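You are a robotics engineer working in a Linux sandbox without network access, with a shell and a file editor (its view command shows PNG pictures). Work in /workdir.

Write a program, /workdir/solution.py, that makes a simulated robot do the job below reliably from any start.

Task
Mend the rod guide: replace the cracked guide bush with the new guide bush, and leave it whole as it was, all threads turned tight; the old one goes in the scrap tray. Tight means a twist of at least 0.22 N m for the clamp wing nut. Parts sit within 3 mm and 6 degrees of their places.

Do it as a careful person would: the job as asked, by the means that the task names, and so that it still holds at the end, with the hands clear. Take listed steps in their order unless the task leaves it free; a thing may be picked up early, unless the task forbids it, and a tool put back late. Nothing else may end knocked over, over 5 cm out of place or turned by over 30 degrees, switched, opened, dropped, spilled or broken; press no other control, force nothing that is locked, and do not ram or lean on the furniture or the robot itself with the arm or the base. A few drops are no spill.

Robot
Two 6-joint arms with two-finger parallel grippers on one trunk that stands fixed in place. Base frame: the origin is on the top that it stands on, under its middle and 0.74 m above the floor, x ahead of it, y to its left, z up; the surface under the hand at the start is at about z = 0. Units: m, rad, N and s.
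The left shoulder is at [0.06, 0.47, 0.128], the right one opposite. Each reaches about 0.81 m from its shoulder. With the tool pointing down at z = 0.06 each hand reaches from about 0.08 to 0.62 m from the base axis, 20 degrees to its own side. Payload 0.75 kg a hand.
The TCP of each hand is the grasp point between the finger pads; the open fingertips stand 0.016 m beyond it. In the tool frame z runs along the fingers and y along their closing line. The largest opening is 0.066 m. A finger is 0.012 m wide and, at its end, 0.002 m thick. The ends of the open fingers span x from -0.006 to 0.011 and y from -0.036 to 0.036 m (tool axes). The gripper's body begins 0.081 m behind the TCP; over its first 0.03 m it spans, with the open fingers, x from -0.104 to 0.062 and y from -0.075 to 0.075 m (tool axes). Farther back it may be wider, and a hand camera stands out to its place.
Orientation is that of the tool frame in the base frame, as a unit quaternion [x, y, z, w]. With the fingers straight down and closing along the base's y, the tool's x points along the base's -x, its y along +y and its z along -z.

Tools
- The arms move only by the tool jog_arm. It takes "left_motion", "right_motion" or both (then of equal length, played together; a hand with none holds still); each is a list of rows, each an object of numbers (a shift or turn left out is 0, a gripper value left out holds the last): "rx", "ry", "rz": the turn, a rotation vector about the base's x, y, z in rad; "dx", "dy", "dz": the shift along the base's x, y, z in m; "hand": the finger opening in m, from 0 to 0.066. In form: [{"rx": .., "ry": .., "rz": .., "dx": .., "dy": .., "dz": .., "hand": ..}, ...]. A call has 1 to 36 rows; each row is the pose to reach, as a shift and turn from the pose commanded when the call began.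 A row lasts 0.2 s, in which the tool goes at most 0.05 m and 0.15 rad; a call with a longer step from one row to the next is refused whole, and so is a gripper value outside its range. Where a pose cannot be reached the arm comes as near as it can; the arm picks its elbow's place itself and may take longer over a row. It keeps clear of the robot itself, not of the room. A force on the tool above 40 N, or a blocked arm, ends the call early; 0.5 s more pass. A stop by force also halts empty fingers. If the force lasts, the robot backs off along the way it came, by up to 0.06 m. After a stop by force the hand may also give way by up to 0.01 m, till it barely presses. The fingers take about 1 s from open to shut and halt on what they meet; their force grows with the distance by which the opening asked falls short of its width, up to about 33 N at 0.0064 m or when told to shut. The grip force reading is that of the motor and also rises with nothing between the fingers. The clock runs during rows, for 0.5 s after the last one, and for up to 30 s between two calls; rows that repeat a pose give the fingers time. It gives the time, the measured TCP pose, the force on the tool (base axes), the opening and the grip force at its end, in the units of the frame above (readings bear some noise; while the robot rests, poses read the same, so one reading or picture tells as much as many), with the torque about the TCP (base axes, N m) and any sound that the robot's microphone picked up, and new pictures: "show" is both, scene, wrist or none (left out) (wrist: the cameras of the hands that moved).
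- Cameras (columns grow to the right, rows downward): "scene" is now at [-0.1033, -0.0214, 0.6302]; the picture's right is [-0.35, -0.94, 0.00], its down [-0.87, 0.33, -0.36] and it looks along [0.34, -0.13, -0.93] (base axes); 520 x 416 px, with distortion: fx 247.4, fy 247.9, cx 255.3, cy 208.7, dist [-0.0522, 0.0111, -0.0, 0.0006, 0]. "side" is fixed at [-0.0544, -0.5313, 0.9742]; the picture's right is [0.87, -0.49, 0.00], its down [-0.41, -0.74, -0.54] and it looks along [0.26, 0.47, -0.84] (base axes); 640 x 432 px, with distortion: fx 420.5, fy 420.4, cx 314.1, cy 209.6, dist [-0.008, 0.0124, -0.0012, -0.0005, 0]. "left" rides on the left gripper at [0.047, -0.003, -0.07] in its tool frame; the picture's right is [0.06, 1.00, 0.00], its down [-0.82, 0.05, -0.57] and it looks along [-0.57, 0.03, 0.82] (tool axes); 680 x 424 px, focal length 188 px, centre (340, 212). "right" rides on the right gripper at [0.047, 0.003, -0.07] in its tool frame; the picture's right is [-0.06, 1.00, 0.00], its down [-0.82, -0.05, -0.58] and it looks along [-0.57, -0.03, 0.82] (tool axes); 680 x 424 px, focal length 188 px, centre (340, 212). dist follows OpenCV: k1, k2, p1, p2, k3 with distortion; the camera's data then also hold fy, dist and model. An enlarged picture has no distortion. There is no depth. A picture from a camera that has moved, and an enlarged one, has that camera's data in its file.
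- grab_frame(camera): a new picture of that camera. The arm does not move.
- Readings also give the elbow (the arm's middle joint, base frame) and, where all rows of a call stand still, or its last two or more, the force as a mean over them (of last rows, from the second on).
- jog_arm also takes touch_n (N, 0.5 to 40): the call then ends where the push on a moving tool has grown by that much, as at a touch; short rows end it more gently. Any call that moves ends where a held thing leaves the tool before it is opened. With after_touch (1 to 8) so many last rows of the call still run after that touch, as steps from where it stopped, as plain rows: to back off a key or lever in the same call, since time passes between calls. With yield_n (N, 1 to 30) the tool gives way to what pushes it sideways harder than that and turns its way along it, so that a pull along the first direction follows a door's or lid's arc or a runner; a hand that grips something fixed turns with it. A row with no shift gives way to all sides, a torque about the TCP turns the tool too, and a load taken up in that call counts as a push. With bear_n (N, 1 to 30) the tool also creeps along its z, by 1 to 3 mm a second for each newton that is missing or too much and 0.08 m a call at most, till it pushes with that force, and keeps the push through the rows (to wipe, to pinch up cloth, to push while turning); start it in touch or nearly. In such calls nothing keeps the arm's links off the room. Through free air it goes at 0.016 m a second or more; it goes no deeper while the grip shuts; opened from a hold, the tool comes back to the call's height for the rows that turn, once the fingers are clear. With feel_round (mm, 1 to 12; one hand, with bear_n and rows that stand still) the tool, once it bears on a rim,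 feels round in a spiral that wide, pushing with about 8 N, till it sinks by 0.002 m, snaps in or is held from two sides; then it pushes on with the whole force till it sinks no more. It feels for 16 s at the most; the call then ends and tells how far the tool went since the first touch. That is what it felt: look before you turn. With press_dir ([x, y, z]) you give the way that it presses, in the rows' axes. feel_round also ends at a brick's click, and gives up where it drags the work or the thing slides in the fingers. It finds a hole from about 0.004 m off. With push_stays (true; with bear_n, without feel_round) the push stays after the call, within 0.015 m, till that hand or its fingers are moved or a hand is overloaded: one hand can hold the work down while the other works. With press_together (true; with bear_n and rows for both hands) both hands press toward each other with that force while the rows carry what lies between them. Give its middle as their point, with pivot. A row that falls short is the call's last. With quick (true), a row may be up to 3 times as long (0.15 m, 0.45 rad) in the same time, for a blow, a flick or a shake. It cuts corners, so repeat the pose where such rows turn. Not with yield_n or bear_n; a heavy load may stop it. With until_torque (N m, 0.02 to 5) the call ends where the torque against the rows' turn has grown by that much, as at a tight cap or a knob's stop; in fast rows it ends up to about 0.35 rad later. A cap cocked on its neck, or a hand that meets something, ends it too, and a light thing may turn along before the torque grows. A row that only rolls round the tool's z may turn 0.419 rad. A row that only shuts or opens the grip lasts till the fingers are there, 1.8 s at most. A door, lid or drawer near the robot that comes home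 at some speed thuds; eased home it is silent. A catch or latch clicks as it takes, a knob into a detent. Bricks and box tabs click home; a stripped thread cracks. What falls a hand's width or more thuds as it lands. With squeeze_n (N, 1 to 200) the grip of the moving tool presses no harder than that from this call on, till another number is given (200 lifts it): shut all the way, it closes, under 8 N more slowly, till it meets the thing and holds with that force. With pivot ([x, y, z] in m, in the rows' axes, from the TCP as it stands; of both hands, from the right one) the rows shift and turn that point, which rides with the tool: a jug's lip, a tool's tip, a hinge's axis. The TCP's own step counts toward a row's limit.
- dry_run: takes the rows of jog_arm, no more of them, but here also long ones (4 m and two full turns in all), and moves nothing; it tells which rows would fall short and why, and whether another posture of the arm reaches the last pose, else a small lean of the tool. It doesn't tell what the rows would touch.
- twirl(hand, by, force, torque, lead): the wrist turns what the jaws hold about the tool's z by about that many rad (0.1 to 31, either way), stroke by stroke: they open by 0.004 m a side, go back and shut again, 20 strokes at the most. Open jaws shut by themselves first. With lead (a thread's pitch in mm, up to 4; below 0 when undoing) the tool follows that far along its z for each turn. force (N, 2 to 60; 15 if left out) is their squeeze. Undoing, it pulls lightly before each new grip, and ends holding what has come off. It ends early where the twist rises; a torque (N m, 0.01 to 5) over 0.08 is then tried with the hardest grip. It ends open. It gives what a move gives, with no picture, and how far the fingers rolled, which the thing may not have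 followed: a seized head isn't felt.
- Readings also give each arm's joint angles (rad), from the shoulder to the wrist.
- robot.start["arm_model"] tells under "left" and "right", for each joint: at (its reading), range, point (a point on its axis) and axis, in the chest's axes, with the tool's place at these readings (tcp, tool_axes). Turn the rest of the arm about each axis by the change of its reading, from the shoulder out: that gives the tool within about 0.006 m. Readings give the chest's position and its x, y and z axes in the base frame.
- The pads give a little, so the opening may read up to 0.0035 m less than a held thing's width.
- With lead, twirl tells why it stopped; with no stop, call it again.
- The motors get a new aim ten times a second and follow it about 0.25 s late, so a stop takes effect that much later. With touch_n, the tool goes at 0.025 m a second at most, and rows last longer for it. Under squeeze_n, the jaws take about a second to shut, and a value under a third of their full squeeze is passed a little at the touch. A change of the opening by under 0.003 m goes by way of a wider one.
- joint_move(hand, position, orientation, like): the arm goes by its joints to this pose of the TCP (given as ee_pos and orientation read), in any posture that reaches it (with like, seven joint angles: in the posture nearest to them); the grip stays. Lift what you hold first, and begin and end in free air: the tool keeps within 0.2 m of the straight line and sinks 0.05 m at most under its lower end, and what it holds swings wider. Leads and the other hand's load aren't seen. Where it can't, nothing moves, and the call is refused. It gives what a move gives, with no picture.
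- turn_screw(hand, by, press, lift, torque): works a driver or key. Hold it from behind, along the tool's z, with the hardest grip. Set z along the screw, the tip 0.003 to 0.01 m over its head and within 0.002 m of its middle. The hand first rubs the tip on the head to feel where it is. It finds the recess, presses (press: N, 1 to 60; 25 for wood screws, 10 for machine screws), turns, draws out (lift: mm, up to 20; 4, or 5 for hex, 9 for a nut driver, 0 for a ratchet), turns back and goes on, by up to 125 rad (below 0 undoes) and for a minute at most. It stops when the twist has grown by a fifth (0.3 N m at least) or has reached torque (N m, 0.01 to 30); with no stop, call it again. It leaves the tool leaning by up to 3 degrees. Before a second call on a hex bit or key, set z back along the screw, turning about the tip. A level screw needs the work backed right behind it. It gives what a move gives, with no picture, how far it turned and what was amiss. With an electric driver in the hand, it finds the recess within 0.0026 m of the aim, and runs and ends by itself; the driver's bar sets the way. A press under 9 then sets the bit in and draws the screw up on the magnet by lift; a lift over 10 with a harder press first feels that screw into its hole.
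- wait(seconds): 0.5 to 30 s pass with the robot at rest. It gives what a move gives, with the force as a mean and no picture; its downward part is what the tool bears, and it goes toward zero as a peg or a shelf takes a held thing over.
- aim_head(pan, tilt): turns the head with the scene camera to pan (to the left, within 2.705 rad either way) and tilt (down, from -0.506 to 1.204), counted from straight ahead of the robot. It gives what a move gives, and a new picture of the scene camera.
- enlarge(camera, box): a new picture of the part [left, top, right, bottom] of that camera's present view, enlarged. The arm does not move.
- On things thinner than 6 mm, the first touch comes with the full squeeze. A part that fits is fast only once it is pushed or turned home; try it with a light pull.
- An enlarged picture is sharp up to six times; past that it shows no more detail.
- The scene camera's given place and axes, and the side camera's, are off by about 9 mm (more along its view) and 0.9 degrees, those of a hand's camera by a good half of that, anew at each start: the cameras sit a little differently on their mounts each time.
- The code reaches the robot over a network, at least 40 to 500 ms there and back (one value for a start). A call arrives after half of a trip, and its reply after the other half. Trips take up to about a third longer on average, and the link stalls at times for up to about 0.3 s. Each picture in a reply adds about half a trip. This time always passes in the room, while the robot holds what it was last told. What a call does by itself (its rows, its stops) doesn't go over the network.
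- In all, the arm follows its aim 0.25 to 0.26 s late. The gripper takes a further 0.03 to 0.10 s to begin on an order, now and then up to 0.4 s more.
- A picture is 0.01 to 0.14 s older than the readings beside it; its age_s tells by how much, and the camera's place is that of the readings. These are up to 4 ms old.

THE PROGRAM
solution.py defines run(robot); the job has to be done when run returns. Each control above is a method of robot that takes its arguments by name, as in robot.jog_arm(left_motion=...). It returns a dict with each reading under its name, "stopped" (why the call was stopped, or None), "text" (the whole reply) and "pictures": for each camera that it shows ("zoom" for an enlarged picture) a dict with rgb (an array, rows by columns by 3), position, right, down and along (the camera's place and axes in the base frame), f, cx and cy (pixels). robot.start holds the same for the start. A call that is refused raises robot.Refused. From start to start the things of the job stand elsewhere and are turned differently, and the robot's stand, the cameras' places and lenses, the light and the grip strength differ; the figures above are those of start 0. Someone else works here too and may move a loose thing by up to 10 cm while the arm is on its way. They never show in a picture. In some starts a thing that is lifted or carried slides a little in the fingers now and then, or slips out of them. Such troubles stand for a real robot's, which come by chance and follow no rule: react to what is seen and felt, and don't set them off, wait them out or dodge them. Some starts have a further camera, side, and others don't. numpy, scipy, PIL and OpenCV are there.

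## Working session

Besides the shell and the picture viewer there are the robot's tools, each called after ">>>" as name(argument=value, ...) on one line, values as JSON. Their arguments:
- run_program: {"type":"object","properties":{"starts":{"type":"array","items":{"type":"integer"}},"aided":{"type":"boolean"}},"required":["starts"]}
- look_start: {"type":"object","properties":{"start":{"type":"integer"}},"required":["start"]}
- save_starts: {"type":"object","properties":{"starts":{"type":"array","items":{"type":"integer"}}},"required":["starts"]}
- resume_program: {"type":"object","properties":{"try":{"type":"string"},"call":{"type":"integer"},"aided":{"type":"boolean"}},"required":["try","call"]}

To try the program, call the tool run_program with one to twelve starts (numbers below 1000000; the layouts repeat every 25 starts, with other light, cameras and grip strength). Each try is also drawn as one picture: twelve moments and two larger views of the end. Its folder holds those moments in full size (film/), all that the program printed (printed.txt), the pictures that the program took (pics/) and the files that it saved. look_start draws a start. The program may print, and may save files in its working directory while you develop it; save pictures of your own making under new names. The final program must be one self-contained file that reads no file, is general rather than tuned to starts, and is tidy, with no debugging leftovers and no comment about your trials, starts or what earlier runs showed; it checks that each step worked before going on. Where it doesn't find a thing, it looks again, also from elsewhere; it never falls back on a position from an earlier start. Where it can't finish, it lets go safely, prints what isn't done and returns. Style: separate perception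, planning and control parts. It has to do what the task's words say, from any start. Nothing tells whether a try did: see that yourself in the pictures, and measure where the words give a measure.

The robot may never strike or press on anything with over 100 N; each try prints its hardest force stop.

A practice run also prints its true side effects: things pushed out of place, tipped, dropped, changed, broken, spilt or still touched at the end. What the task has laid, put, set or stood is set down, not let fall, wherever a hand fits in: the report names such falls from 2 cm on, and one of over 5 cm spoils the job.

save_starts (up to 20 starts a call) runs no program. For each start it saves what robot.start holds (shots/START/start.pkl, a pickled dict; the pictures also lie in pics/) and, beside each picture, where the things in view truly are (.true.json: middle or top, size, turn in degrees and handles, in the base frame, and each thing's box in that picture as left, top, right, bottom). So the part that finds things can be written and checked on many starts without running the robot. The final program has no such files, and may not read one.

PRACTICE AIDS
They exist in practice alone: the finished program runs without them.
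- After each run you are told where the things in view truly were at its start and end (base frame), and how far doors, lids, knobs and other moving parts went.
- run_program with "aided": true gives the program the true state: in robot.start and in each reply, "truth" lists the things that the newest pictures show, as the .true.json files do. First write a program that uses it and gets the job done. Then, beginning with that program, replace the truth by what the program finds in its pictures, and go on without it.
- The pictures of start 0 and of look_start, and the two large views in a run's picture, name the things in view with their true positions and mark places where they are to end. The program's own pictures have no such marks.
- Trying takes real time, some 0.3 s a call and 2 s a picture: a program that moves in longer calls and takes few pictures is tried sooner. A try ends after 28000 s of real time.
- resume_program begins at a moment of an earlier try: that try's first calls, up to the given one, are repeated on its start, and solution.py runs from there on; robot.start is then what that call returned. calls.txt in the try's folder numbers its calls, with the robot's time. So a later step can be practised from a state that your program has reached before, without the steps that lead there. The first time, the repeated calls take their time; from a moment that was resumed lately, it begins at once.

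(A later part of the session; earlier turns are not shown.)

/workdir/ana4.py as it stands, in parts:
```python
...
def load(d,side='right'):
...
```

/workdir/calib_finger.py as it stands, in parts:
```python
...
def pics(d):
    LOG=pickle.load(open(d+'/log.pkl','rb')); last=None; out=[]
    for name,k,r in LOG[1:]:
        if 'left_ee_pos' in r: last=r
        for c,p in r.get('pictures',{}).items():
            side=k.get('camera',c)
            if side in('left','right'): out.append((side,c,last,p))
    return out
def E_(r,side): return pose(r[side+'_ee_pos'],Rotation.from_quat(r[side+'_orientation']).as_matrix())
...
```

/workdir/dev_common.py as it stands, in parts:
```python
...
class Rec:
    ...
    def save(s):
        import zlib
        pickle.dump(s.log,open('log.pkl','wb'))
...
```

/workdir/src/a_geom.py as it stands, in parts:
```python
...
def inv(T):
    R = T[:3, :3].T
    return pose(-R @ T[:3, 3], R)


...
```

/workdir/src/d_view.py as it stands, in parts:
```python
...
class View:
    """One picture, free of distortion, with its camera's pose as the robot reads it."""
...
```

```bash
cd /workdir && cat src/d_view.py src/f_chain.py src/h_arm.py
```

```text
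# ----------------------------------------------------------------------------
# Perception: pictures, and fitting a body's edges to them
# ----------------------------------------------------------------------------

class View:
    """One picture, free of distortion, with its camera's pose as the robot reads it."""

    def __init__(self, picture):
        rgb = np.ascontiguousarray(picture["rgb"])
        self.f, self.centre = float(picture["f"]), np.array([picture["cx"], picture["cy"]]) - 0.5
        if picture.get("dist") is not None:
            cx, cy = self.centre
            given = np.array([[self.f, 0, cx], [0, picture.get("fy", self.f), cy], [0, 0, 1]])
            wanted = np.array([[self.f, 0, cx], [0, self.f, cy], [0, 0, 1]])
            rgb = cv2.undistort(rgb, given, np.asarray(picture["dist"], float), None, wanted)
        axes = np.column_stack([picture["right"], picture["down"], picture["along"]])
        self.read = pose(picture["position"], Rotation.from_matrix(axes).as_matrix())
        self.rgb = rgb
        self.size = np.array(rgb.shape[1::-1])
        self.smooth = cv2.GaussianBlur(rgb.astype(np.float32), (0, 0), 0.6)
        self.blocked = np.zeros(rgb.shape[:2], np.uint8)
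        self._slopes = {}

    def project(self, points):
        points = np.asarray(points, float)
        return points[..., :2] / np.maximum(points[..., 2:], 1e-4) * self.f + self.centre

    def rays(self, pixels):
        flat = (np.asarray(pixels, float) - self.centre) / self.f
        return np.concatenate([flat, np.ones(flat.shape[:-1] + (1,))], axis=-1)

    def on_level(self, camera, pixels, height):
        """Where the rays of these pixels meet a level plane, with the camera at that pose."""
        rays = self.rays(pixels) @ camera[:3, :3].T
        return camera[:3, 3] + rays * ((height - camera[2, 3]) / np.minimum(rays[..., 2:], -1e-6))

    def sample(self, image, pixels):
        pixels = np.asarray(pixels, np.float32)
        return cv2.remap(image, pixels[..., 0], pixels[..., 1], cv2.INTER_LINEAR,
                         borderMode=cv2.BORDER_REPLICATE)

    def free(self, pixels, margin=3):
        inside = ((pixels >= margin) & (pixels < self.size - 1 - margin)).all(-1)
        at = np.clip(np.round(pixels), 0, self.size - 1).astype(int)
        return inside & (self.blocked[at[..., 1], at[..., 0]] == 0)

    def edge_maps(self, blur):
        """For eight directions of the edge's normal, how near each pixel is to such an edge."""
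        if blur not in self._slopes:
            image = cv2.GaussianBlur(self.smooth, (0, 0), 0.8)
            gx, gy = cv2.Sobel(image, -1, 1, 0) / 8, cv2.Sobel(image, -1, 0, 1) / 8
            xx, yy, xy = (gx * gx).sum(2), (gy * gy).sum(2), (gx * gy).sum(2)
            direction = 0.5 * np.arctan2(2 * xy, xx - yy)
            strength = np.sqrt(xx + yy) / (6 + 0.06 * image.mean(2))
            strength = np.clip(2 * strength - 0.5, 0, 1) * (self.blocked == 0)
            disc = cv2.getStructuringElement(cv2.MORPH_ELLIPSE, (2 * (blur // 2) + 1,) * 2)
            maps = []
            for k in range(8):
                near = np.exp(-(wrap(direction - k * np.pi / 8, np.pi) / 0.33) ** 2)
                spread = cv2.dilate((strength * near).astype(np.float32), disc)
                maps.append(cv2.GaussianBlur(spread, (0, 0), 0.4 * blur + 0.3))
            self._slopes[blur] = np.array(maps)
        return self._slopes[blur]


class Outline:
    """The edge points of a body that a view shows, with the body at pose T in the camera's axes."""

    def __init__(self, view, body, T, others=(), spacing=4.0):
        eye = inv(T)[:3, 3]
        step = max(spacing * norm(eye) / view.f, 0.5 * MM)
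        points, tangents = body.edges(eye, step)
        keep = (apply(T, points)[:, 2] > 0.015) & view.free(view.project(apply(T, points)))
        points, tangents = points[keep], tangents[keep]
        keep = np.abs((unit(points - eye) * tangents).sum(1)) < 0.93
        for shape in (body, *others):
            keep &= ~shape.hides(eye, points)
        self.view, self.points, self.tangents = view, points[keep], tangents[keep]

    def at(self, T):
        """Pixels of the points and the edges' normals there."""
        pixels = self.view.project(apply(T, self.points))
        along = unit(self.view.project(apply(T, self.points + 1e-4 * self.tangents)) - pixels)
        return pixels, np.column_stack([-along[:, 1], along[:, 0]])

    def score(self, T, blur):
        """Mean edge evidence under the outline, 0 to 1."""
        if len(self.points) == 0:
            return 0.0
        pixels, normals = self.at(T)
        bins = np.round(np.arctan2(normals[:, 1], normals[:, 0]) * 8 / np.pi).astype(int) % 8
        at = np.clip(np.round(pixels), 0, self.view.size - 1).astype(int)
        return float(self.view.edge_maps(blur)[bins, at[:, 1], at[:, 0]].mean())

    def best_shift(self, T, reach, stride, blur):
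        """The shift in pixels under which the outline finds most evidence, and that evidence."""
        pixels, normals = self.at(T)
        bins = np.round(np.arctan2(normals[:, 1], normals[:, 0]) * 8 / np.pi).astype(int) % 8
        steps = np.arange(-(reach // stride), reach // stride + 1) * stride
        at = np.round(pixels).astype(int)
        columns = np.clip(at[:, 0, None, None] + steps[None, None, :], 0, self.view.size[0] - 1)
        rows = np.clip(at[:, 1, None, None] + steps[None, :, None], 0, self.view.size[1] - 1)
        evidence = self.view.edge_maps(blur)[bins[:, None, None], rows, columns].mean(0)
        row, column = np.unravel_index(evidence.argmax(), evidence.shape)
        return np.array([steps[column], steps[row]], float), float(evidence.max())

    def search(self, T, reach):
        """Looks along each normal for an edge: its pixel, the normal and a weight (0 if none)."""
        view = self.view
        pixels, normals = self.at(T)
        offsets = np.arange(-reach - 1.5, reach + 1.6, 0.5)
        line = pixels[:, None] + offsets[None, :, None] * normals[:, None]
        along = np.column_stack([normals[:, 1], -normals[:, 0]])[:, None]
        profile = sum(view.sample(view.smooth, line + k * along) for k in (-1.5, 0, 1.5)) / 3
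        slope = np.linalg.norm(profile[:, 2:] - profile[:, :-2], axis=2)
        left, middle, right = slope[:, :-2], slope[:, 1:-1], slope[:, 2:]
        strength = middle / (5 + 0.05 * profile[:, 2:-2].mean(2))
        peak = (middle > left) & (middle >= right) & (strength > 0.45) & view.free(line[:, 2:-2], 1)
        offsets = offsets[2:-2]
        merit = peak * np.minimum(strength, 2.5) * np.exp(-0.5 * (offsets / (0.7 * reach)) ** 2)
        rows, best = np.arange(len(pixels)), merit.argmax(1)
        a, b, c = left[rows, best], middle[rows, best], right[rows, best]
        found = offsets[best] + 0.25 * (a - c) / np.minimum(a - 2 * b + c, -1e-6) * peak[rows, best]
        weight = peak[rows, best] * np.minimum(strength[rows, best] / 1.5, 1)
        return pixels + found[:, None] * normals, normals, weight

    def misfit(self, T, targets, normals):
        """Distances from the found edges in pixels, and their change with a small motion of the body."""
        q = apply(T, self.points)
        residual = ((self.view.project(q) - targets) * normals).sum(1)
        gradient = np.column_stack([normals, -(normals * q[:, :2]).sum(1) / q[:, 2]]) * self.view.f / q[:, 2:]
        gradient = gradient @ T[:3, :3]
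        return residual, np.hstack([gradient, np.cross(self.points, gradient)])


class Fit:
    """Result of fitting: pose in the camera's axes, share of edges met, and the pose's spread."""

    def __init__(self, T, share=0.0, count=0, information=None):
        self.T, self.share, self.count = T, share, count
        self.information = np.zeros((6, 6)) if information is None else information


def refine(view, body, T, spread, others=(), reaches=(6, 4, 2.5, 2), prior=None, spacing=4.0):
    """Fits the body's pose to the picture's edges.

    spread: how far each of the six motions, in the body's axes, may lie from the prior pose.
    others: shapes in the body's axes that may hide it.
    """
    prior = T if prior is None else prior
    stiffness = np.diag(1 / np.asarray(spread, float) ** 2) if np.ndim(spread) == 1 else spread
    anchor = T
    for reach in reaches:
        moved = inv(T) @ anchor
        outline = Outline(view, body, T, [Placed(o, moved) for o in others], spacing)
        if len(outline.points) < 8:
            return Fit(T)
        targets, normals, weight = outline.search(T, reach)
        for scale in (0.6 * reach, 0.4 * reach, 0.25 * reach):
            residual, jacobian = outline.misfit(T, targets, normals)
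            w = weight / (1 + (residual / scale) ** 2) ** 2 / max(1.0, 0.5 * reach) ** 2
            information = jacobian.T @ (w[:, None] * jacobian)
            pull = jacobian.T @ (w * residual) + stiffness @ difference(prior, T)
            T = T @ nudge(-np.linalg.solve(information + stiffness, pull))
    met = (weight > 0) & (np.abs(outline.misfit(T, targets, normals)[0]) < 1.0)
    return Fit(T, float(met.mean()), int(met.sum()), information)


# ----------------------------------------------------------------------------
# Planning: an arm's kinematics
# ----------------------------------------------------------------------------

class Chain:
    """The six turning joints of one arm, from the robot's own model."""

    def __init__(self, start, side):
        model = start["arm_model"][side]
        chest = pose(start["chest position"], np.array(start["chest axes"], float).T)
        self.used = [i for i, axis in enumerate(model["axis"]) if norm(axis) > 0.5]
        self.axes = unit(np.array(model["axis"])[self.used]) @ chest[:3, :3].T
        self.points = apply(chest, np.array(model["point"])[self.used])
        self.at = np.array(model["at"])[self.used]
        self.low, self.high = np.array(model["range"])[self.used].T
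        axes = Rotation.from_matrix(np.array(model["tool_axes"]).T).as_matrix()
        self.tool = chest @ pose(model["tcp"], axes)
        self.shoulder = self.points[1]

    def forward(self, q):
        """Tool pose, and its shift and turn in the base's axes per unit of each joint."""
        T, axes, points = np.eye(4), [], []
        for axis, point, R in zip(self.axes, self.points, turn(self.axes * (q - self.at)[:, None])):
            axes.append(T[:3, :3] @ axis)
            points.append(apply(T, point))
            T = T @ pose(point - R @ point, R)
        T = T @ self.tool
        return T, np.vstack([np.cross(axes, T[:3, 3] - np.array(points)).T, np.array(axes).T])

    def tool_pose(self, q):
        return self.forward(q)[0]

    def solve(self, T, q):
        """Joints near q that give pose T, or None."""
        q = np.array(q, float)
        for _ in range(40):
            now, J = self.forward(q)
            error = np.r_[T[:3, 3] - now[:3, 3], turn_vector(T[:3, :3] @ now[:3, :3].T)]
            if norm(error) < 1e-6:
                return q
            step = np.linalg.solve(J.T @ J + 1e-7 * np.eye(6), J.T @ error)
            q += step * min(1.0, 0.3 / np.abs(step).max())
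        return None


# ----------------------------------------------------------------------------
# Control: the link to the robot, and moving a soft arm exactly
# ----------------------------------------------------------------------------

class Trouble(Exception):
    """A step could not be done."""


class Link:
    """Calls the robot and keeps its latest readings."""

    def __init__(self, robot):
        self.robot, self.readings = robot, dict(robot.start)

    def call(self, name, **arguments):
        reply = getattr(self.robot, name)(**arguments)
        self.readings.update(reply)
        return reply


class Arm:
    """One arm in terms of its motors' readings.

    Friction makes each joint trail its aim by some play, and the hand's weight makes the wrist sag;
    both are added to the rows, so that the joints come to rest where they are wanted.
    """

    PLAY = np.array([4.5, 10.0, 7.5, 2.5, 3.0, 6.0]) * 1e-3
    MOST_ROWS = 36

    def __init__(self, link, side):
        self.link, self.side = link, side
        self.chain = Chain(link.robot.start, side)
        self.slack = np.zeros(6)

    def reading(self, name):
        return self.link.readings[f"{self.side}_{name}"]

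    @property
    def read_pose(self):
        return pose(self.reading("ee_pos"), Rotation.from_quat(self.reading("orientation")).as_matrix())

    @property
    def joints(self):
        coarse = np.array(self.reading("joint angles"))[self.chain.used]
        fine = self.chain.solve(self.read_pose, coarse)
        return coarse if fine is None or np.abs(fine - coarse).max() > 0.02 else fine

    def sag(self, q):
        return np.zeros(6)

    def follow(self, path, hand=None, hold=1, **options):
        """Plays a list of joint positions, one a row. Returns the last reply."""
        for first in range(0, len(path), self.MOST_ROWS - hold):
            part = path[first:first + self.MOST_ROWS - hold]
            reply = self._play(part, hand, hold, options)
            if reply["stopped"]:
                break
        return reply

    def _play(self, path, hand, hold, options):
        before = self.joints
        origin = self.chain.tool_pose(before + self.sag(before) + self.slack)
        rows, slack, turned_at = [], self.slack, before
        for q in path:
            moving = np.abs(q - turned_at) > 4e-4
            slack = np.where(moving, np.sign(q - turned_at) * self.PLAY, slack)
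            turned_at = np.where(moving, q, turned_at)
            aim = self.chain.tool_pose(q + self.sag(q) + slack)
            step = np.r_[aim[:3, 3] - origin[:3, 3], turn_vector(aim[:3, :3] @ origin[:3, :3].T)]
            rows.append(dict(zip(("dx", "dy", "dz", "rx", "ry", "rz"), map(float, step))))
            if hand is not None:
                rows[-1]["hand"] = float(hand)
        reply = self.link.call("jog_arm", **{f"{self.side}_motion": rows + rows[-1:] * hold}, **options)
        after = self.joints
        moved = np.abs(after - before) > 3e-3
        expected = np.clip(slack + path[-1] - after, -self.PLAY, self.PLAY)
        self.slack = np.where(moved & (np.abs(path[-1] - before) > 3e-3), slack, expected)
        return reply

    def line(self, goal, speed=0.03, spin=0.11):
        """Joint positions along the straight way to a pose of the readings."""
        q = self.joints
        start = self.chain.tool_pose(q)
        shift, twist = goal[:3, 3] - start[:3, 3], turn_vector(goal[:3, :3] @ start[:3, :3].T)
        count = max(1, int(np.ceil(max(norm(shift) / speed, norm(twist) / spin))))
        path = []
        for t in np.arange(1, count + 1) / count:
            q = self.chain.solve(pose(start[:3, 3] + t * shift, turn(t * twist) @ start[:3, :3]), q)
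            if q is None:
                raise Trouble("out of reach")
            path.append(q)
        return path
```

```bash
cd /workdir && cat calib_model.py calib_finger.py bundle.py dev_common.py dev1.py lib.py build.py
```

```text
from lib import *
P0=dict(px=100,py=65,pz=10,bz=13,sx0=-52,sx1=-28,sy=54,cz=59,stud=42,sr=4,stop=75,nr=9,nz=69,
        rx0=48,rx1=72,ry=15,rz=57,rr=6,tip=-80,ballx=102,ballr=11,col0=76,col1=80,colr=10,fl=17.5,fr=17,ft=4,az=42,
        ny=26,ex=96,wx=-15,wy=59,dx0=5,lx=-62)
def build(p):
    q={k:v*MM for k,v in p.items()}; g=type('o',(),q)
    sh=[box((-g.px,g.px),(-g.py,g.py),(0,g.pz)),
        box((g.sx0,g.sx1),(-g.sy,g.sy),(g.bz,g.az)),box((g.sx0,g.sx1),(-g.sy,g.sy),(g.az,g.cz)),
        box((g.rx0,g.rx1),(-g.ry,g.ry),(g.bz,g.rz)),
        Cylinder((g.tip+0.003,0,g.az),(g.ballx,0,g.az),g.rr,rims=(False,False)),
        Cylinder((g.col0,0,g.az),(g.col1,0,g.az),g.colr),Ball((g.ballx,0,g.az),g.ballr),
        Lines([((g.dx0+.008,s*g.ny,g.bz),(g.ex-.01,s*g.ny,g.bz)) for s in (-1,1)]+[((g.ex,-.015,g.bz),(g.ex,.015,g.bz)),((g.lx,-.045,g.bz),(g.lx,.045,g.bz))]+[((g.lx+.01,s*g.wy,g.bz),(g.wx-.008,s*g.wy,g.bz)) for s in (-1,1)])]
    for s in (-1,1):
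        sh+= [Cylinder((-.04,s*g.stud,g.cz),(-.04,s*g.stud,g.nz),g.nr),Cylinder((-.04,s*g.stud,g.nz),(-.04,s*g.stud,g.stop),g.sr,rims=(False,True),sides=True),
              Cylinder((-.04+s*(g.fl-g.ft),0,g.az),(-.04+s*g.fl,0,g.az),g.fr)]
    return Body(*sh)
def draw(view,body,T,others=(),scale=2,img=None,col=(0,255,0)):
    im=cv2.resize(view.rgb,None,fx=scale,fy=scale,interpolation=cv2.INTER_CUBIC) if img is None else img
    o=Outline(view,body,T,others,2.0)
    for u in (o.at(T)[0]+0.5)*scale-0.5:
        x,y=np.round(u).astype(int); im[max(y,0):y+1,max(x,0):x+1]=col
    return im
def coarse(view,body,T,reach=40):
    best=(-1,T)
    for roll in np.arange(-6,6.1,1.5)*DEG:
        T1=pose(rotation=turn(Z*roll))@T
        o=Outline(view,body,T1,(),6)
        sh,e=o.best_shift(T1,reach,3,5)
        if e>best[0]:
            c=o.at(T1)[0].mean(0)
            best=(e,pose(rotation=between(view.rays(c),view.rays(c+sh)))@T1)
    return best[1]
def darkmask(v):
    m=(v.smooth.max(2)<35).astype(np.uint8)
    m=cv2.morphologyEx(m,cv2.MORPH_OPEN,np.ones((7,7),np.uint8))
    n,l,st,_=cv2.connectedComponentsWithStats(m)
    keep=[i for i in range(1,n) if st[i,1]+st[i,3]>=m.shape[0]-1 and st[i,4]>1500]
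    v.blocked=cv2.dilate(np.isin(l,keep).astype(np.uint8),np.ones((9,9),np.uint8))
if __name__=='__main__':
    G=flat_pose(0.198,-0.034,0,-55*DEG)
    files=['runs/002_start0/pics/002_zoom.png','runs/002_start0/pics/005_zoom.png','runs/003_start0/pics/016_zoom.png','runs/003_start0/pics/023_zoom.png']
    b=build(P0); out=[]
    for k,f in enumerate(files):
        v=View(loadpic(f)); 
        if k>1: darkmask(v)
        T=coarse(v,b,inv(v.read)@G,60)
        r=refine(v,b,T,[.01]*3+[.05]*3,reaches=(10,8,6,4,3,2))
        print(f,r.share,r.count)
        Image.fromarray(draw(v,b,r.T)).save(f'tmp/o{k}.png')
from bundle import *
F0=dict(ax=-6,az=16,ay=0,bx=6,bz=16,by=0,cx=-12,cy=0,dy=2,ex=16,ey=12)
def finger(p,w):
    g=type('o',(),{k:v*MM for k,v in p.items()})
    seg=[];sol=[]
    for s in (-1,1):
        P=lambda x,y,z:(x,s*(w/2+y),z)
        A,B,C,D,E=P(g.ax,g.ay,g.az),P(g.bx,g.by,g.bz),P(g.cx,g.cy,-0.040),P(g.bx,g.dy,g.bz),P(g.ex,g.ey,-0.008)
        sh=lambda a,b,t0,t1:(np.array(a)+t0*(np.array(b)-a),np.array(a)+t1*(np.array(b)-a))
        seg+=[sh(A,B,.1,.9),sh(A,C,.03,1),sh(D,E,.05,1)]
    return Body(Lines(seg))
def pics(d):
    LOG=pickle.load(open(d+'/log.pkl','rb')); last=None; out=[]
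    for name,k,r in LOG[1:]:
        if 'left_ee_pos' in r: last=r
        for c,p in r.get('pictures',{}).items():
            side=k.get('camera',c)
            if side in('left','right'): out.append((side,c,last,p))
    return out
def E_(r,side): return pose(r[side+'_ee_pos'],Rotation.from_quat(r[side+'_orientation']).as_matrix())
if __name__=='__main__':
    np.set_printoptions(linewidth=200,suppress=True)
    for side in ('left','right'):
        L=[difference(np.eye(4),inv(E_(r,side))@View(p).read) for d in glob.glob('runs/006*') for s,c,r,p in pics(d) if s==side]
        print(side,np.round(np.mean(L,0),4),np.round(np.std(L,0),4))
        M=nudge(np.mean(L,0)); print(np.round(M,4))
    ims=[]
    for side,c,r,p in pics('runs/006_start4')[6:10]:
        v=View(p); T=inv(v.read)@E_(r,side); w=r[side+'_width']; b=finger(F0,w); print(w)
        o=Outline(v,b,T,(),3); sh,e=o.best_shift(T,int(v.f/10),1,5); 
        T=pose(np.r_[sh/v.f*0.09,0])@T
        f=refine(v,b,T,[.004]*3+[.005]*3,reaches=(10,6,4,2))
        ims.append(draw(v,b,f.T,scale=1)); print(f.share)
    Image.fromarray(np.vstack([np.hstack(ims[:2]),np.hstack(ims[2:])])).save('tmp/a.png')
from calib_model import *
def multistart(v,b,T,n=12,reach=60):
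    rng=np.random.default_rng(0); best=None
    for i in range(n):
        T1=pose(rng.normal(0,0.005,3)*(i>0))@T
        T1=coarse(v,b,T1,reach)
        r=refine(v,b,T1,[.01]*3+[.08]*3,reaches=(14,10,8,6,4,3,2),spacing=8)
        if best is None or r.share>best.share: best=r
    return best
def bundle(views,Ts,build,P,free,reaches=(5,4,3,2.5,2,2),spacing=3.0,fixT=False,verbose=True):
    P=dict(P); Ts=list(Ts); m=len(free)
    for reach in reaches:
        b=build(P); bs=[build({**P,k:P[k]+1e-4}) for k in free]
        data=[]
        for v,T in zip(views,Ts):
            eye=inv(T)[:3,3]; step=max(spacing*norm(eye)/v.f,0.5*MM)
            p0,t0=b.edges(eye,step); o=Outline(v,b,T,(),spacing)
            from scipy.spatial import cKDTree
            idx=cKDTree(np.c_[p0,t0]).query(np.c_[o.points,o.tangents])[1]
            D=[]
            for bb in bs:
                p1=bb.edges(eye,step)[0]
                D.append((p1-p0)[idx]/1e-4 if p1.shape==p0.shape else np.zeros((len(idx),3)))
            tg,n,w=o.search(T,reach); data.append([o,np.stack(D,2),tg,n,w])
        for sc in (0.6*reach,0.4*reach,0.3*reach):
            N=m+6*len(views); H=np.zeros((N,N)); g=np.zeros(N)
            for i,((o,D,tg,n,w),T) in enumerate(zip(data,Ts)):
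                r,J=o.misfit(T,tg,n); Jp=np.einsum('ni,nim->nm',J[:,:3],D)
                ww=w/(1+(r/sc)**2)**2; JJ=np.c_[Jp,J]; ii=np.r_[np.arange(m),m+6*i+np.arange(6)]
                H[np.ix_(ii,ii)]+=JJ.T@(ww[:,None]*JJ); g[ii]+=JJ.T@(ww*r)
            H+=np.diag(np.r_[np.ones(m)*1.0,np.tile([1e4]*3+[1e2]*3,len(views))*(1e12 if fixT else 1)])
            d=-np.linalg.solve(H,g)
            for j,k in enumerate(free): P[k]+=d[j]
            for i in range(len(views)):
                Ts[i]=Ts[i]@nudge(d[m+6*i:m+6*i+6]); data[i][0].points=data[i][0].points+data[i][1]@d[:m]
    C=np.sqrt(np.diag(np.linalg.inv(H)))
    if verbose: print(' '.join(f'{k}={P[k]:.2f}({C[j]:.2f})' for j,k in enumerate(free)))
    return P,Ts
if __name__=='__main__':
    G=flat_pose(0.198,-0.034,0,-55*DEG)
    P={**P0,'rx0':43,'rx1':64,'col0':72,'col1':76,'rz':58,'pz':8,'bz':11,'ex':92}
    files=['runs/002_start0/pics/002_zoom.png','runs/002_start0/pics/005_zoom.png']+[f'runs/003_start0/pics/{i:03d}_zoom.png' for i in (5,9,12,16,20,23,27,30)]+[f'runs/003_start0/pics/{i:03d}_right.png' for i in (2,4,7,11,15,19,22,26,29,33)]
    views=[];Ts=[]
    for k,f in enumerate(files):
        v=View(loadpic(f)); 
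        if k>1: darkmask(v)
        r=multistart(v,build(P),inv(v.read)@G,6)
        views.append(v);Ts.append(r.T); print(f,round(r.share,2),r.count)
    free=[k for k in P if k not in('px','py','tip','dx0','wx','az','sx0')]+['sx0','py']
    P,Ts=bundle(views,Ts,build,P,free,reaches=(8,6,5,4,3,2.5,2))
    for i,(v,T) in enumerate(zip(views,Ts)):
        r=multistart(v,build(P),inv(v.read)@G,4); r0=refine(v,build(P),T,[.01]*3+[.08]*3)
        if r0.share>r.share: r=r0
        Ts[i]=r.T
        d=difference(v.read,G@inv(r.T)); print(files[i][-14:],round(r.share,2),np.round(d[:3]*1e3,1),np.round(d[3:]/DEG,2))
    P,Ts=bundle(views,Ts,build,P,free)
    pickle.dump((files,P,Ts),open('tmp/bundle.pkl','wb'))
    for k in (0,5,7): Image.fromarray(draw(views[k],build(P),Ts[k])).save(f'tmp/o{k}.png')

import pickle, time
np.set_printoptions(linewidth=200, suppress=True)
class Rec:
    def __init__(s, robot):
        s._r=robot; s.start=robot.start; s.Refused=robot.Refused; s.log=[('start',{},robot.start)]
    def __getattr__(s, name):
        f=getattr(s._r,name)
        def call(**k):
            r=f(**k); s.log.append((name,k,r)); return r
        return call
    def save(s):
        import zlib
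        pickle.dump(s.log,open('log.pkl','wb'))
def mmdeg(d): return np.round(np.r_[np.asarray(d)[:3]*1e3,np.asarray(d)[3:]/DEG],2)
def truth(r,name): return [t for t in r['truth'] if t['name']==name]
def run(robot):
    robot=Rec(robot); link=Link(robot)
    g=truth(robot.start,'rod guide')[0]; G=flat_pose(*g['centre'][:2],0,g['yaw']*DEG)
    R,L=Arm(link,'right'),Arm(link,'left')
    try:
        for a,sg in ((L,1),(R,-1)):
            a.follow(a.line(pose((0.22,0.25*sg,0.22),pointing_down(np.pi-sg*0.7))))
            for w in (0.066,0.04,0.015):
                a.follow([a.joints],hand=w,hold=5,show='wrist')
                link.call('enlarge',camera=a.side,box=[227,140,453,281])
            a.follow([a.joints],hand=0.066,hold=3)
        c=apply(G,(-0.01,0,0.135)); az=heading(c-R.chain.shoulder)+np.pi
        R.follow(R.line(pose(c,pointing_down(az))))
        rng=np.random.default_rng(0)
        for psi in (0,45,90,135,90,0,-45,-90,-135,-45):
            goal=pose(c+rng.normal(0,0.004,3),pointing_down(az+psi*DEG))
            out=[]
            for i in range(4):
                r=R.follow(R.line(goal),**({'show':'wrist'} if i==3 and psi%90==45 else {}))
                e=np.r_[R.read_pose[:3,3]-goal[:3,3],turn_vector(R.read_pose@inv(goal))]
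                out.append(str(np.round(mmdeg(e),1)))
            print(psi,*out)
    finally:
        robot.save(); print('.'*1500)
import glob, pickle, json
exec(''.join(open(f).read() for f in sorted(glob.glob('/workdir/src/[a-y]_*.py'))))
from PIL import Image
def loadpic(path):
    d=json.load(open(path.replace('.png','.json')))
    d={k:(np.array(v) if isinstance(v,list) else v) for k,v in d.items()}
    d['rgb']=np.array(Image.open(path).convert('RGB'))
    return d
import glob,sys
parts=sorted(glob.glob('/workdir/src/[a-y]_*.py'))
text=''.join(open(f).read() for f in parts)
if len(sys.argv)>1:
    import os
    if os.path.exists('/workdir/src/z_main.py'): text+=open('/workdir/src/z_main.py').read()
    text+=open('/workdir/dev_common.py').read()+open(sys.argv[1]).read()
else: text+=open('/workdir/src/z_main.py').read()
open('/workdir/solution.py','w').write(text.rstrip()+'\n')
compile(text,'solution.py','exec')
```

```bash
cd /workdir && cat > tmp/t.py <<'E'
import sys; sys.path.insert(0,'/workdir')
from calib_finger import *
ims=[]
for d in ['runs/006_start3','runs/006_start4','runs/006_start5','runs/006_start10']:
    P=pics(d)
    print(d,[(s[0],c[0],round(r[s+'_width']*1e3,1),round(p['f']),p['rgb'].shape[:2]) for s,c,r,p in P[:12]][::3])
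    ims.append(np.hstack([P[6][3]['rgb'],P[7][3]['rgb']]))
Image.fromarray(np.vstack(ims)).save('tmp/a.png')
E
python3 tmp/t.py
```

```text
runs/006_start3 [('l', 'l', 65.9, 188, (424, 680)), ('l', 'z', 40.1, 565, (424, 680)), ('r', 'r', 66.2, 188, (424, 680)), ('r', 'z', 40.0, 565, (424, 680))]
runs/006_start4 [('l', 'l', 65.8, 188, (424, 680)), ('l', 'z', 40.1, 565, (424, 680)), ('r', 'r', 66.0, 188, (424, 680)), ('r', 'z', 39.8, 565, (424, 680))]
runs/006_start5 [('l', 'l', 66.2, 188, (424, 680)), ('l', 'z', 39.9, 565, (424, 680)), ('r', 'r', 65.7, 188, (424, 680)), ('r', 'z', 39.8, 565, (424, 680))]
runs/006_start10 [('l', 'l', 66.1, 188, (424, 680)), ('l', 'z', 40.4, 565, (424, 680)), ('r', 'r', 66.1, 188, (424, 680)), ('r', 'z', 40.2, 565, (424, 680))]
```

View /workdir/tmp/a.png

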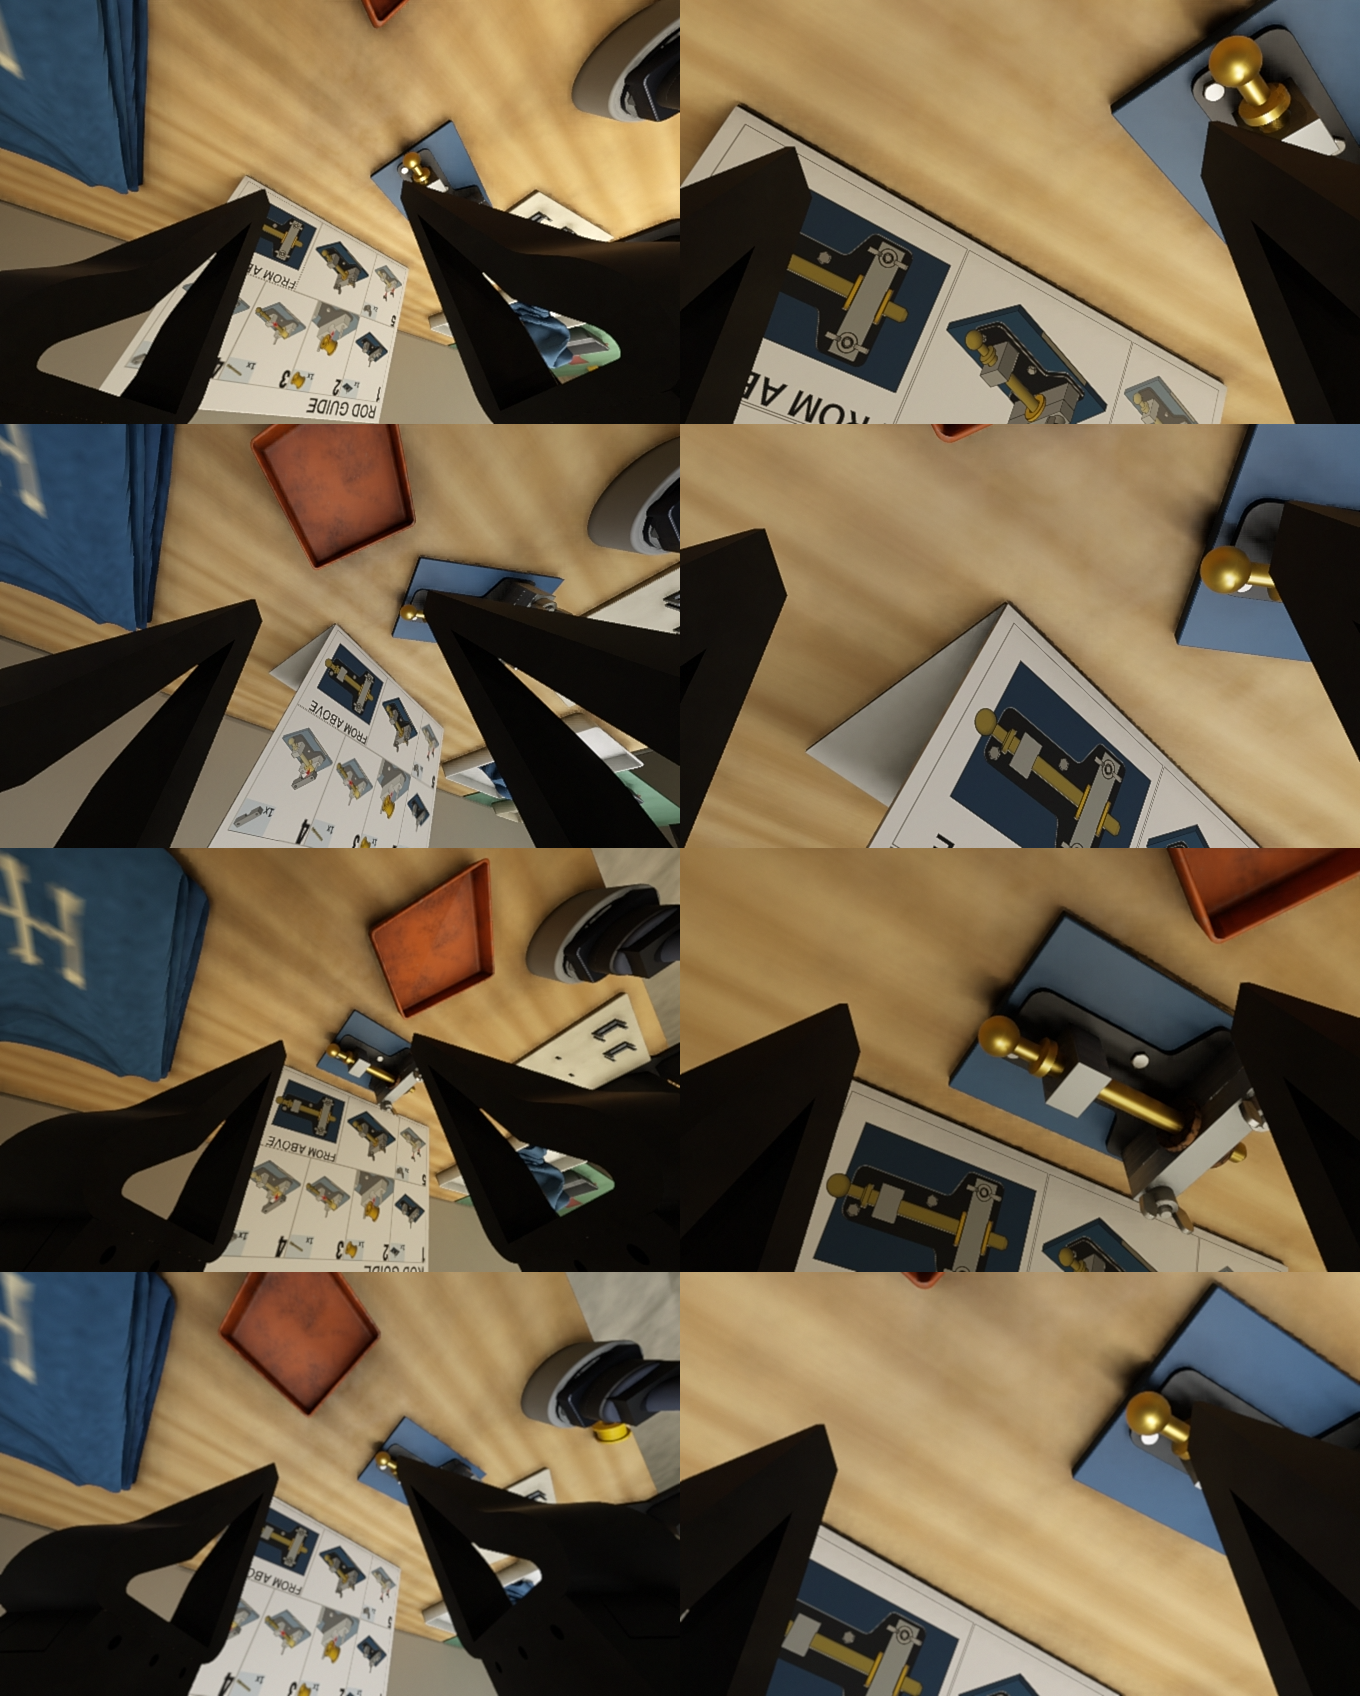

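```bash
cd /workdir && cat > tmp/t.py <<'E'
import sys; sys.path.insert(0,'/workdir')
from calib_finger import *
np.set_printoptions(linewidth=200,suppress=True,precision=3)
for k in range(12):
    s=pickle.load(open(f'shots/{k}/start.pkl','rb'))
    for side in ('left','right'):
        p=s['pictures'][side]; M=inv(E_(s,side))@View(p).read
        print(k,side[0],np.round(M[:3,3]*1e3,1),M[:3,2],M[:3,0],round(p['f'],1),p['rgb'].shape, p.get('dist'))
E
python3 tmp/t.py
```

```text
0 l [ 46.2  -3.2 -71.2] [-0.574  0.032  0.818] [0.06  0.998 0.003] 188.0 (424, 680, 3) None
0 r [ 47.6   3.3 -69.6] [-0.575 -0.036  0.817] [-0.06   0.998  0.001] 188.0 (424, 680, 3) None
1 l [ 47.6  -1.7 -71.3] [-0.574  0.034  0.818] [ 0.059  0.998 -0.   ] 188.0 (424, 680, 3) None
1 r [ 47.5   2.3 -69.6] [-0.573 -0.035  0.819] [-0.06   0.998  0.   ] 188.0 (424, 680, 3) None
2 l [ 46.8  -2.1 -71. ] [-0.574  0.035  0.818] [ 0.06   0.998 -0.   ] 188.0 (424, 680, 3) None
2 r [ 47.8   3.  -69.8] [-0.575 -0.034  0.818] [-0.06   0.998 -0.001] 188.0 (424, 680, 3) None
3 l [ 48.1  -2.  -70.9] [-0.574  0.034  0.818] [0.059 0.998 0.   ] 188.0 (424, 680, 3) None
3 r [ 47.4   2.4 -69.9] [-0.574 -0.034  0.818] [-0.06   0.998 -0.001] 188.0 (424, 680, 3) None
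4 l [ 48.2  -3.3 -70.6] [-0.576  0.036  0.817] [ 0.06   0.998 -0.001] 188.0 (424, 680, 3) None
4 r [ 47.    2.7 -69.9] [-0.575 -0.033  0.817] [-0.06   0.998 -0.002] 188.0 (424, 680, 3) None
5 l [ 47.8  -4.  -70.8] [-0.573  0.035  0.819] [0.062 0.998 0.   ] 188.0 (424, 680, 3) None
5 r [ 47.2   3.2 -69.8] [-0.575 -0.035  0.817] [-0.06   0.998  0.   ] 188.0 (424, 680, 3) None
6 l [ 48.1  -3.2 -71.1] [-0.575  0.035  0.818] [ 0.06   0.998 -0.   ] 188.0 (424, 680, 3) None
6 r [ 46.8   2.5 -70. ] [-0.574 -0.035  0.818] [-0.06   0.998  0.   ] 188.0 (424, 680, 3) None
7 l [ 47.   -4.2 -70.9] [-0.575  0.034  0.818] [0.062 0.998 0.001] 188.0 (424, 680, 3) None
7 r [ 46.9   3.5 -70. ] [-0.574 -0.036  0.818] [-0.061  0.998  0.001] 188.0 (424, 680, 3) None
8 l [ 46.6  -2.9 -70.9] [-0.574  0.033  0.818] [0.059 0.998 0.001] 188.0 (424, 680, 3) None
8 r [ 47.5   3.6 -69.7] [-0.575 -0.036  0.817] [-0.059  0.998  0.002] 188.0 (424, 680, 3) None
9 l [ 46.2  -2.7 -71.4] [-0.573  0.032  0.819] [0.06  0.998 0.003] 188.0 (424, 680, 3) None
9 r [ 47.9   3.4 -69.6] [-0.573 -0.036  0.819] [-0.061  0.998  0.001] 188.0 (424, 680, 3) None
10 l [ 46.7  -2.4 -70.9] [-0.575  0.034  0.818] [0.06  0.998 0.001] 188.0 (424, 680, 3) None
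10 r [ 47.5   2.8 -69.8] [-0.574 -0.034  0.818] [-0.06   0.998 -0.   ] 188.0 (424, 680, 3) None
11 l [ 47.5  -2.1 -70.7] [-0.575  0.034  0.817] [0.061 0.998 0.001] 188.0 (424, 680, 3) None
11 r [ 47.5   2.3 -69.7] [-0.575 -0.034  0.817] [-0.059  0.998  0.001] 188.0 (424, 680, 3) None
```

```bash
cd /workdir && cat > tmp/t.py <<'E'
import sys; sys.path.insert(0,'/workdir')
from calib_finger import *
P=pics('runs/006_start3')
ims=[]
for i in (6,8,10,9,11,7):
    im=P[i][3]['rgb'].astype(np.float32)/255
    ims.append((im**0.45*255).astype(np.uint8))
Image.fromarray(np.vstack([np.hstack(ims[0:2]),np.hstack([ims[2],ims[5]]),np.hstack(ims[3:5])])).save('tmp/a.png')
E
python3 tmp/t.py
```

```text
(no output)
```

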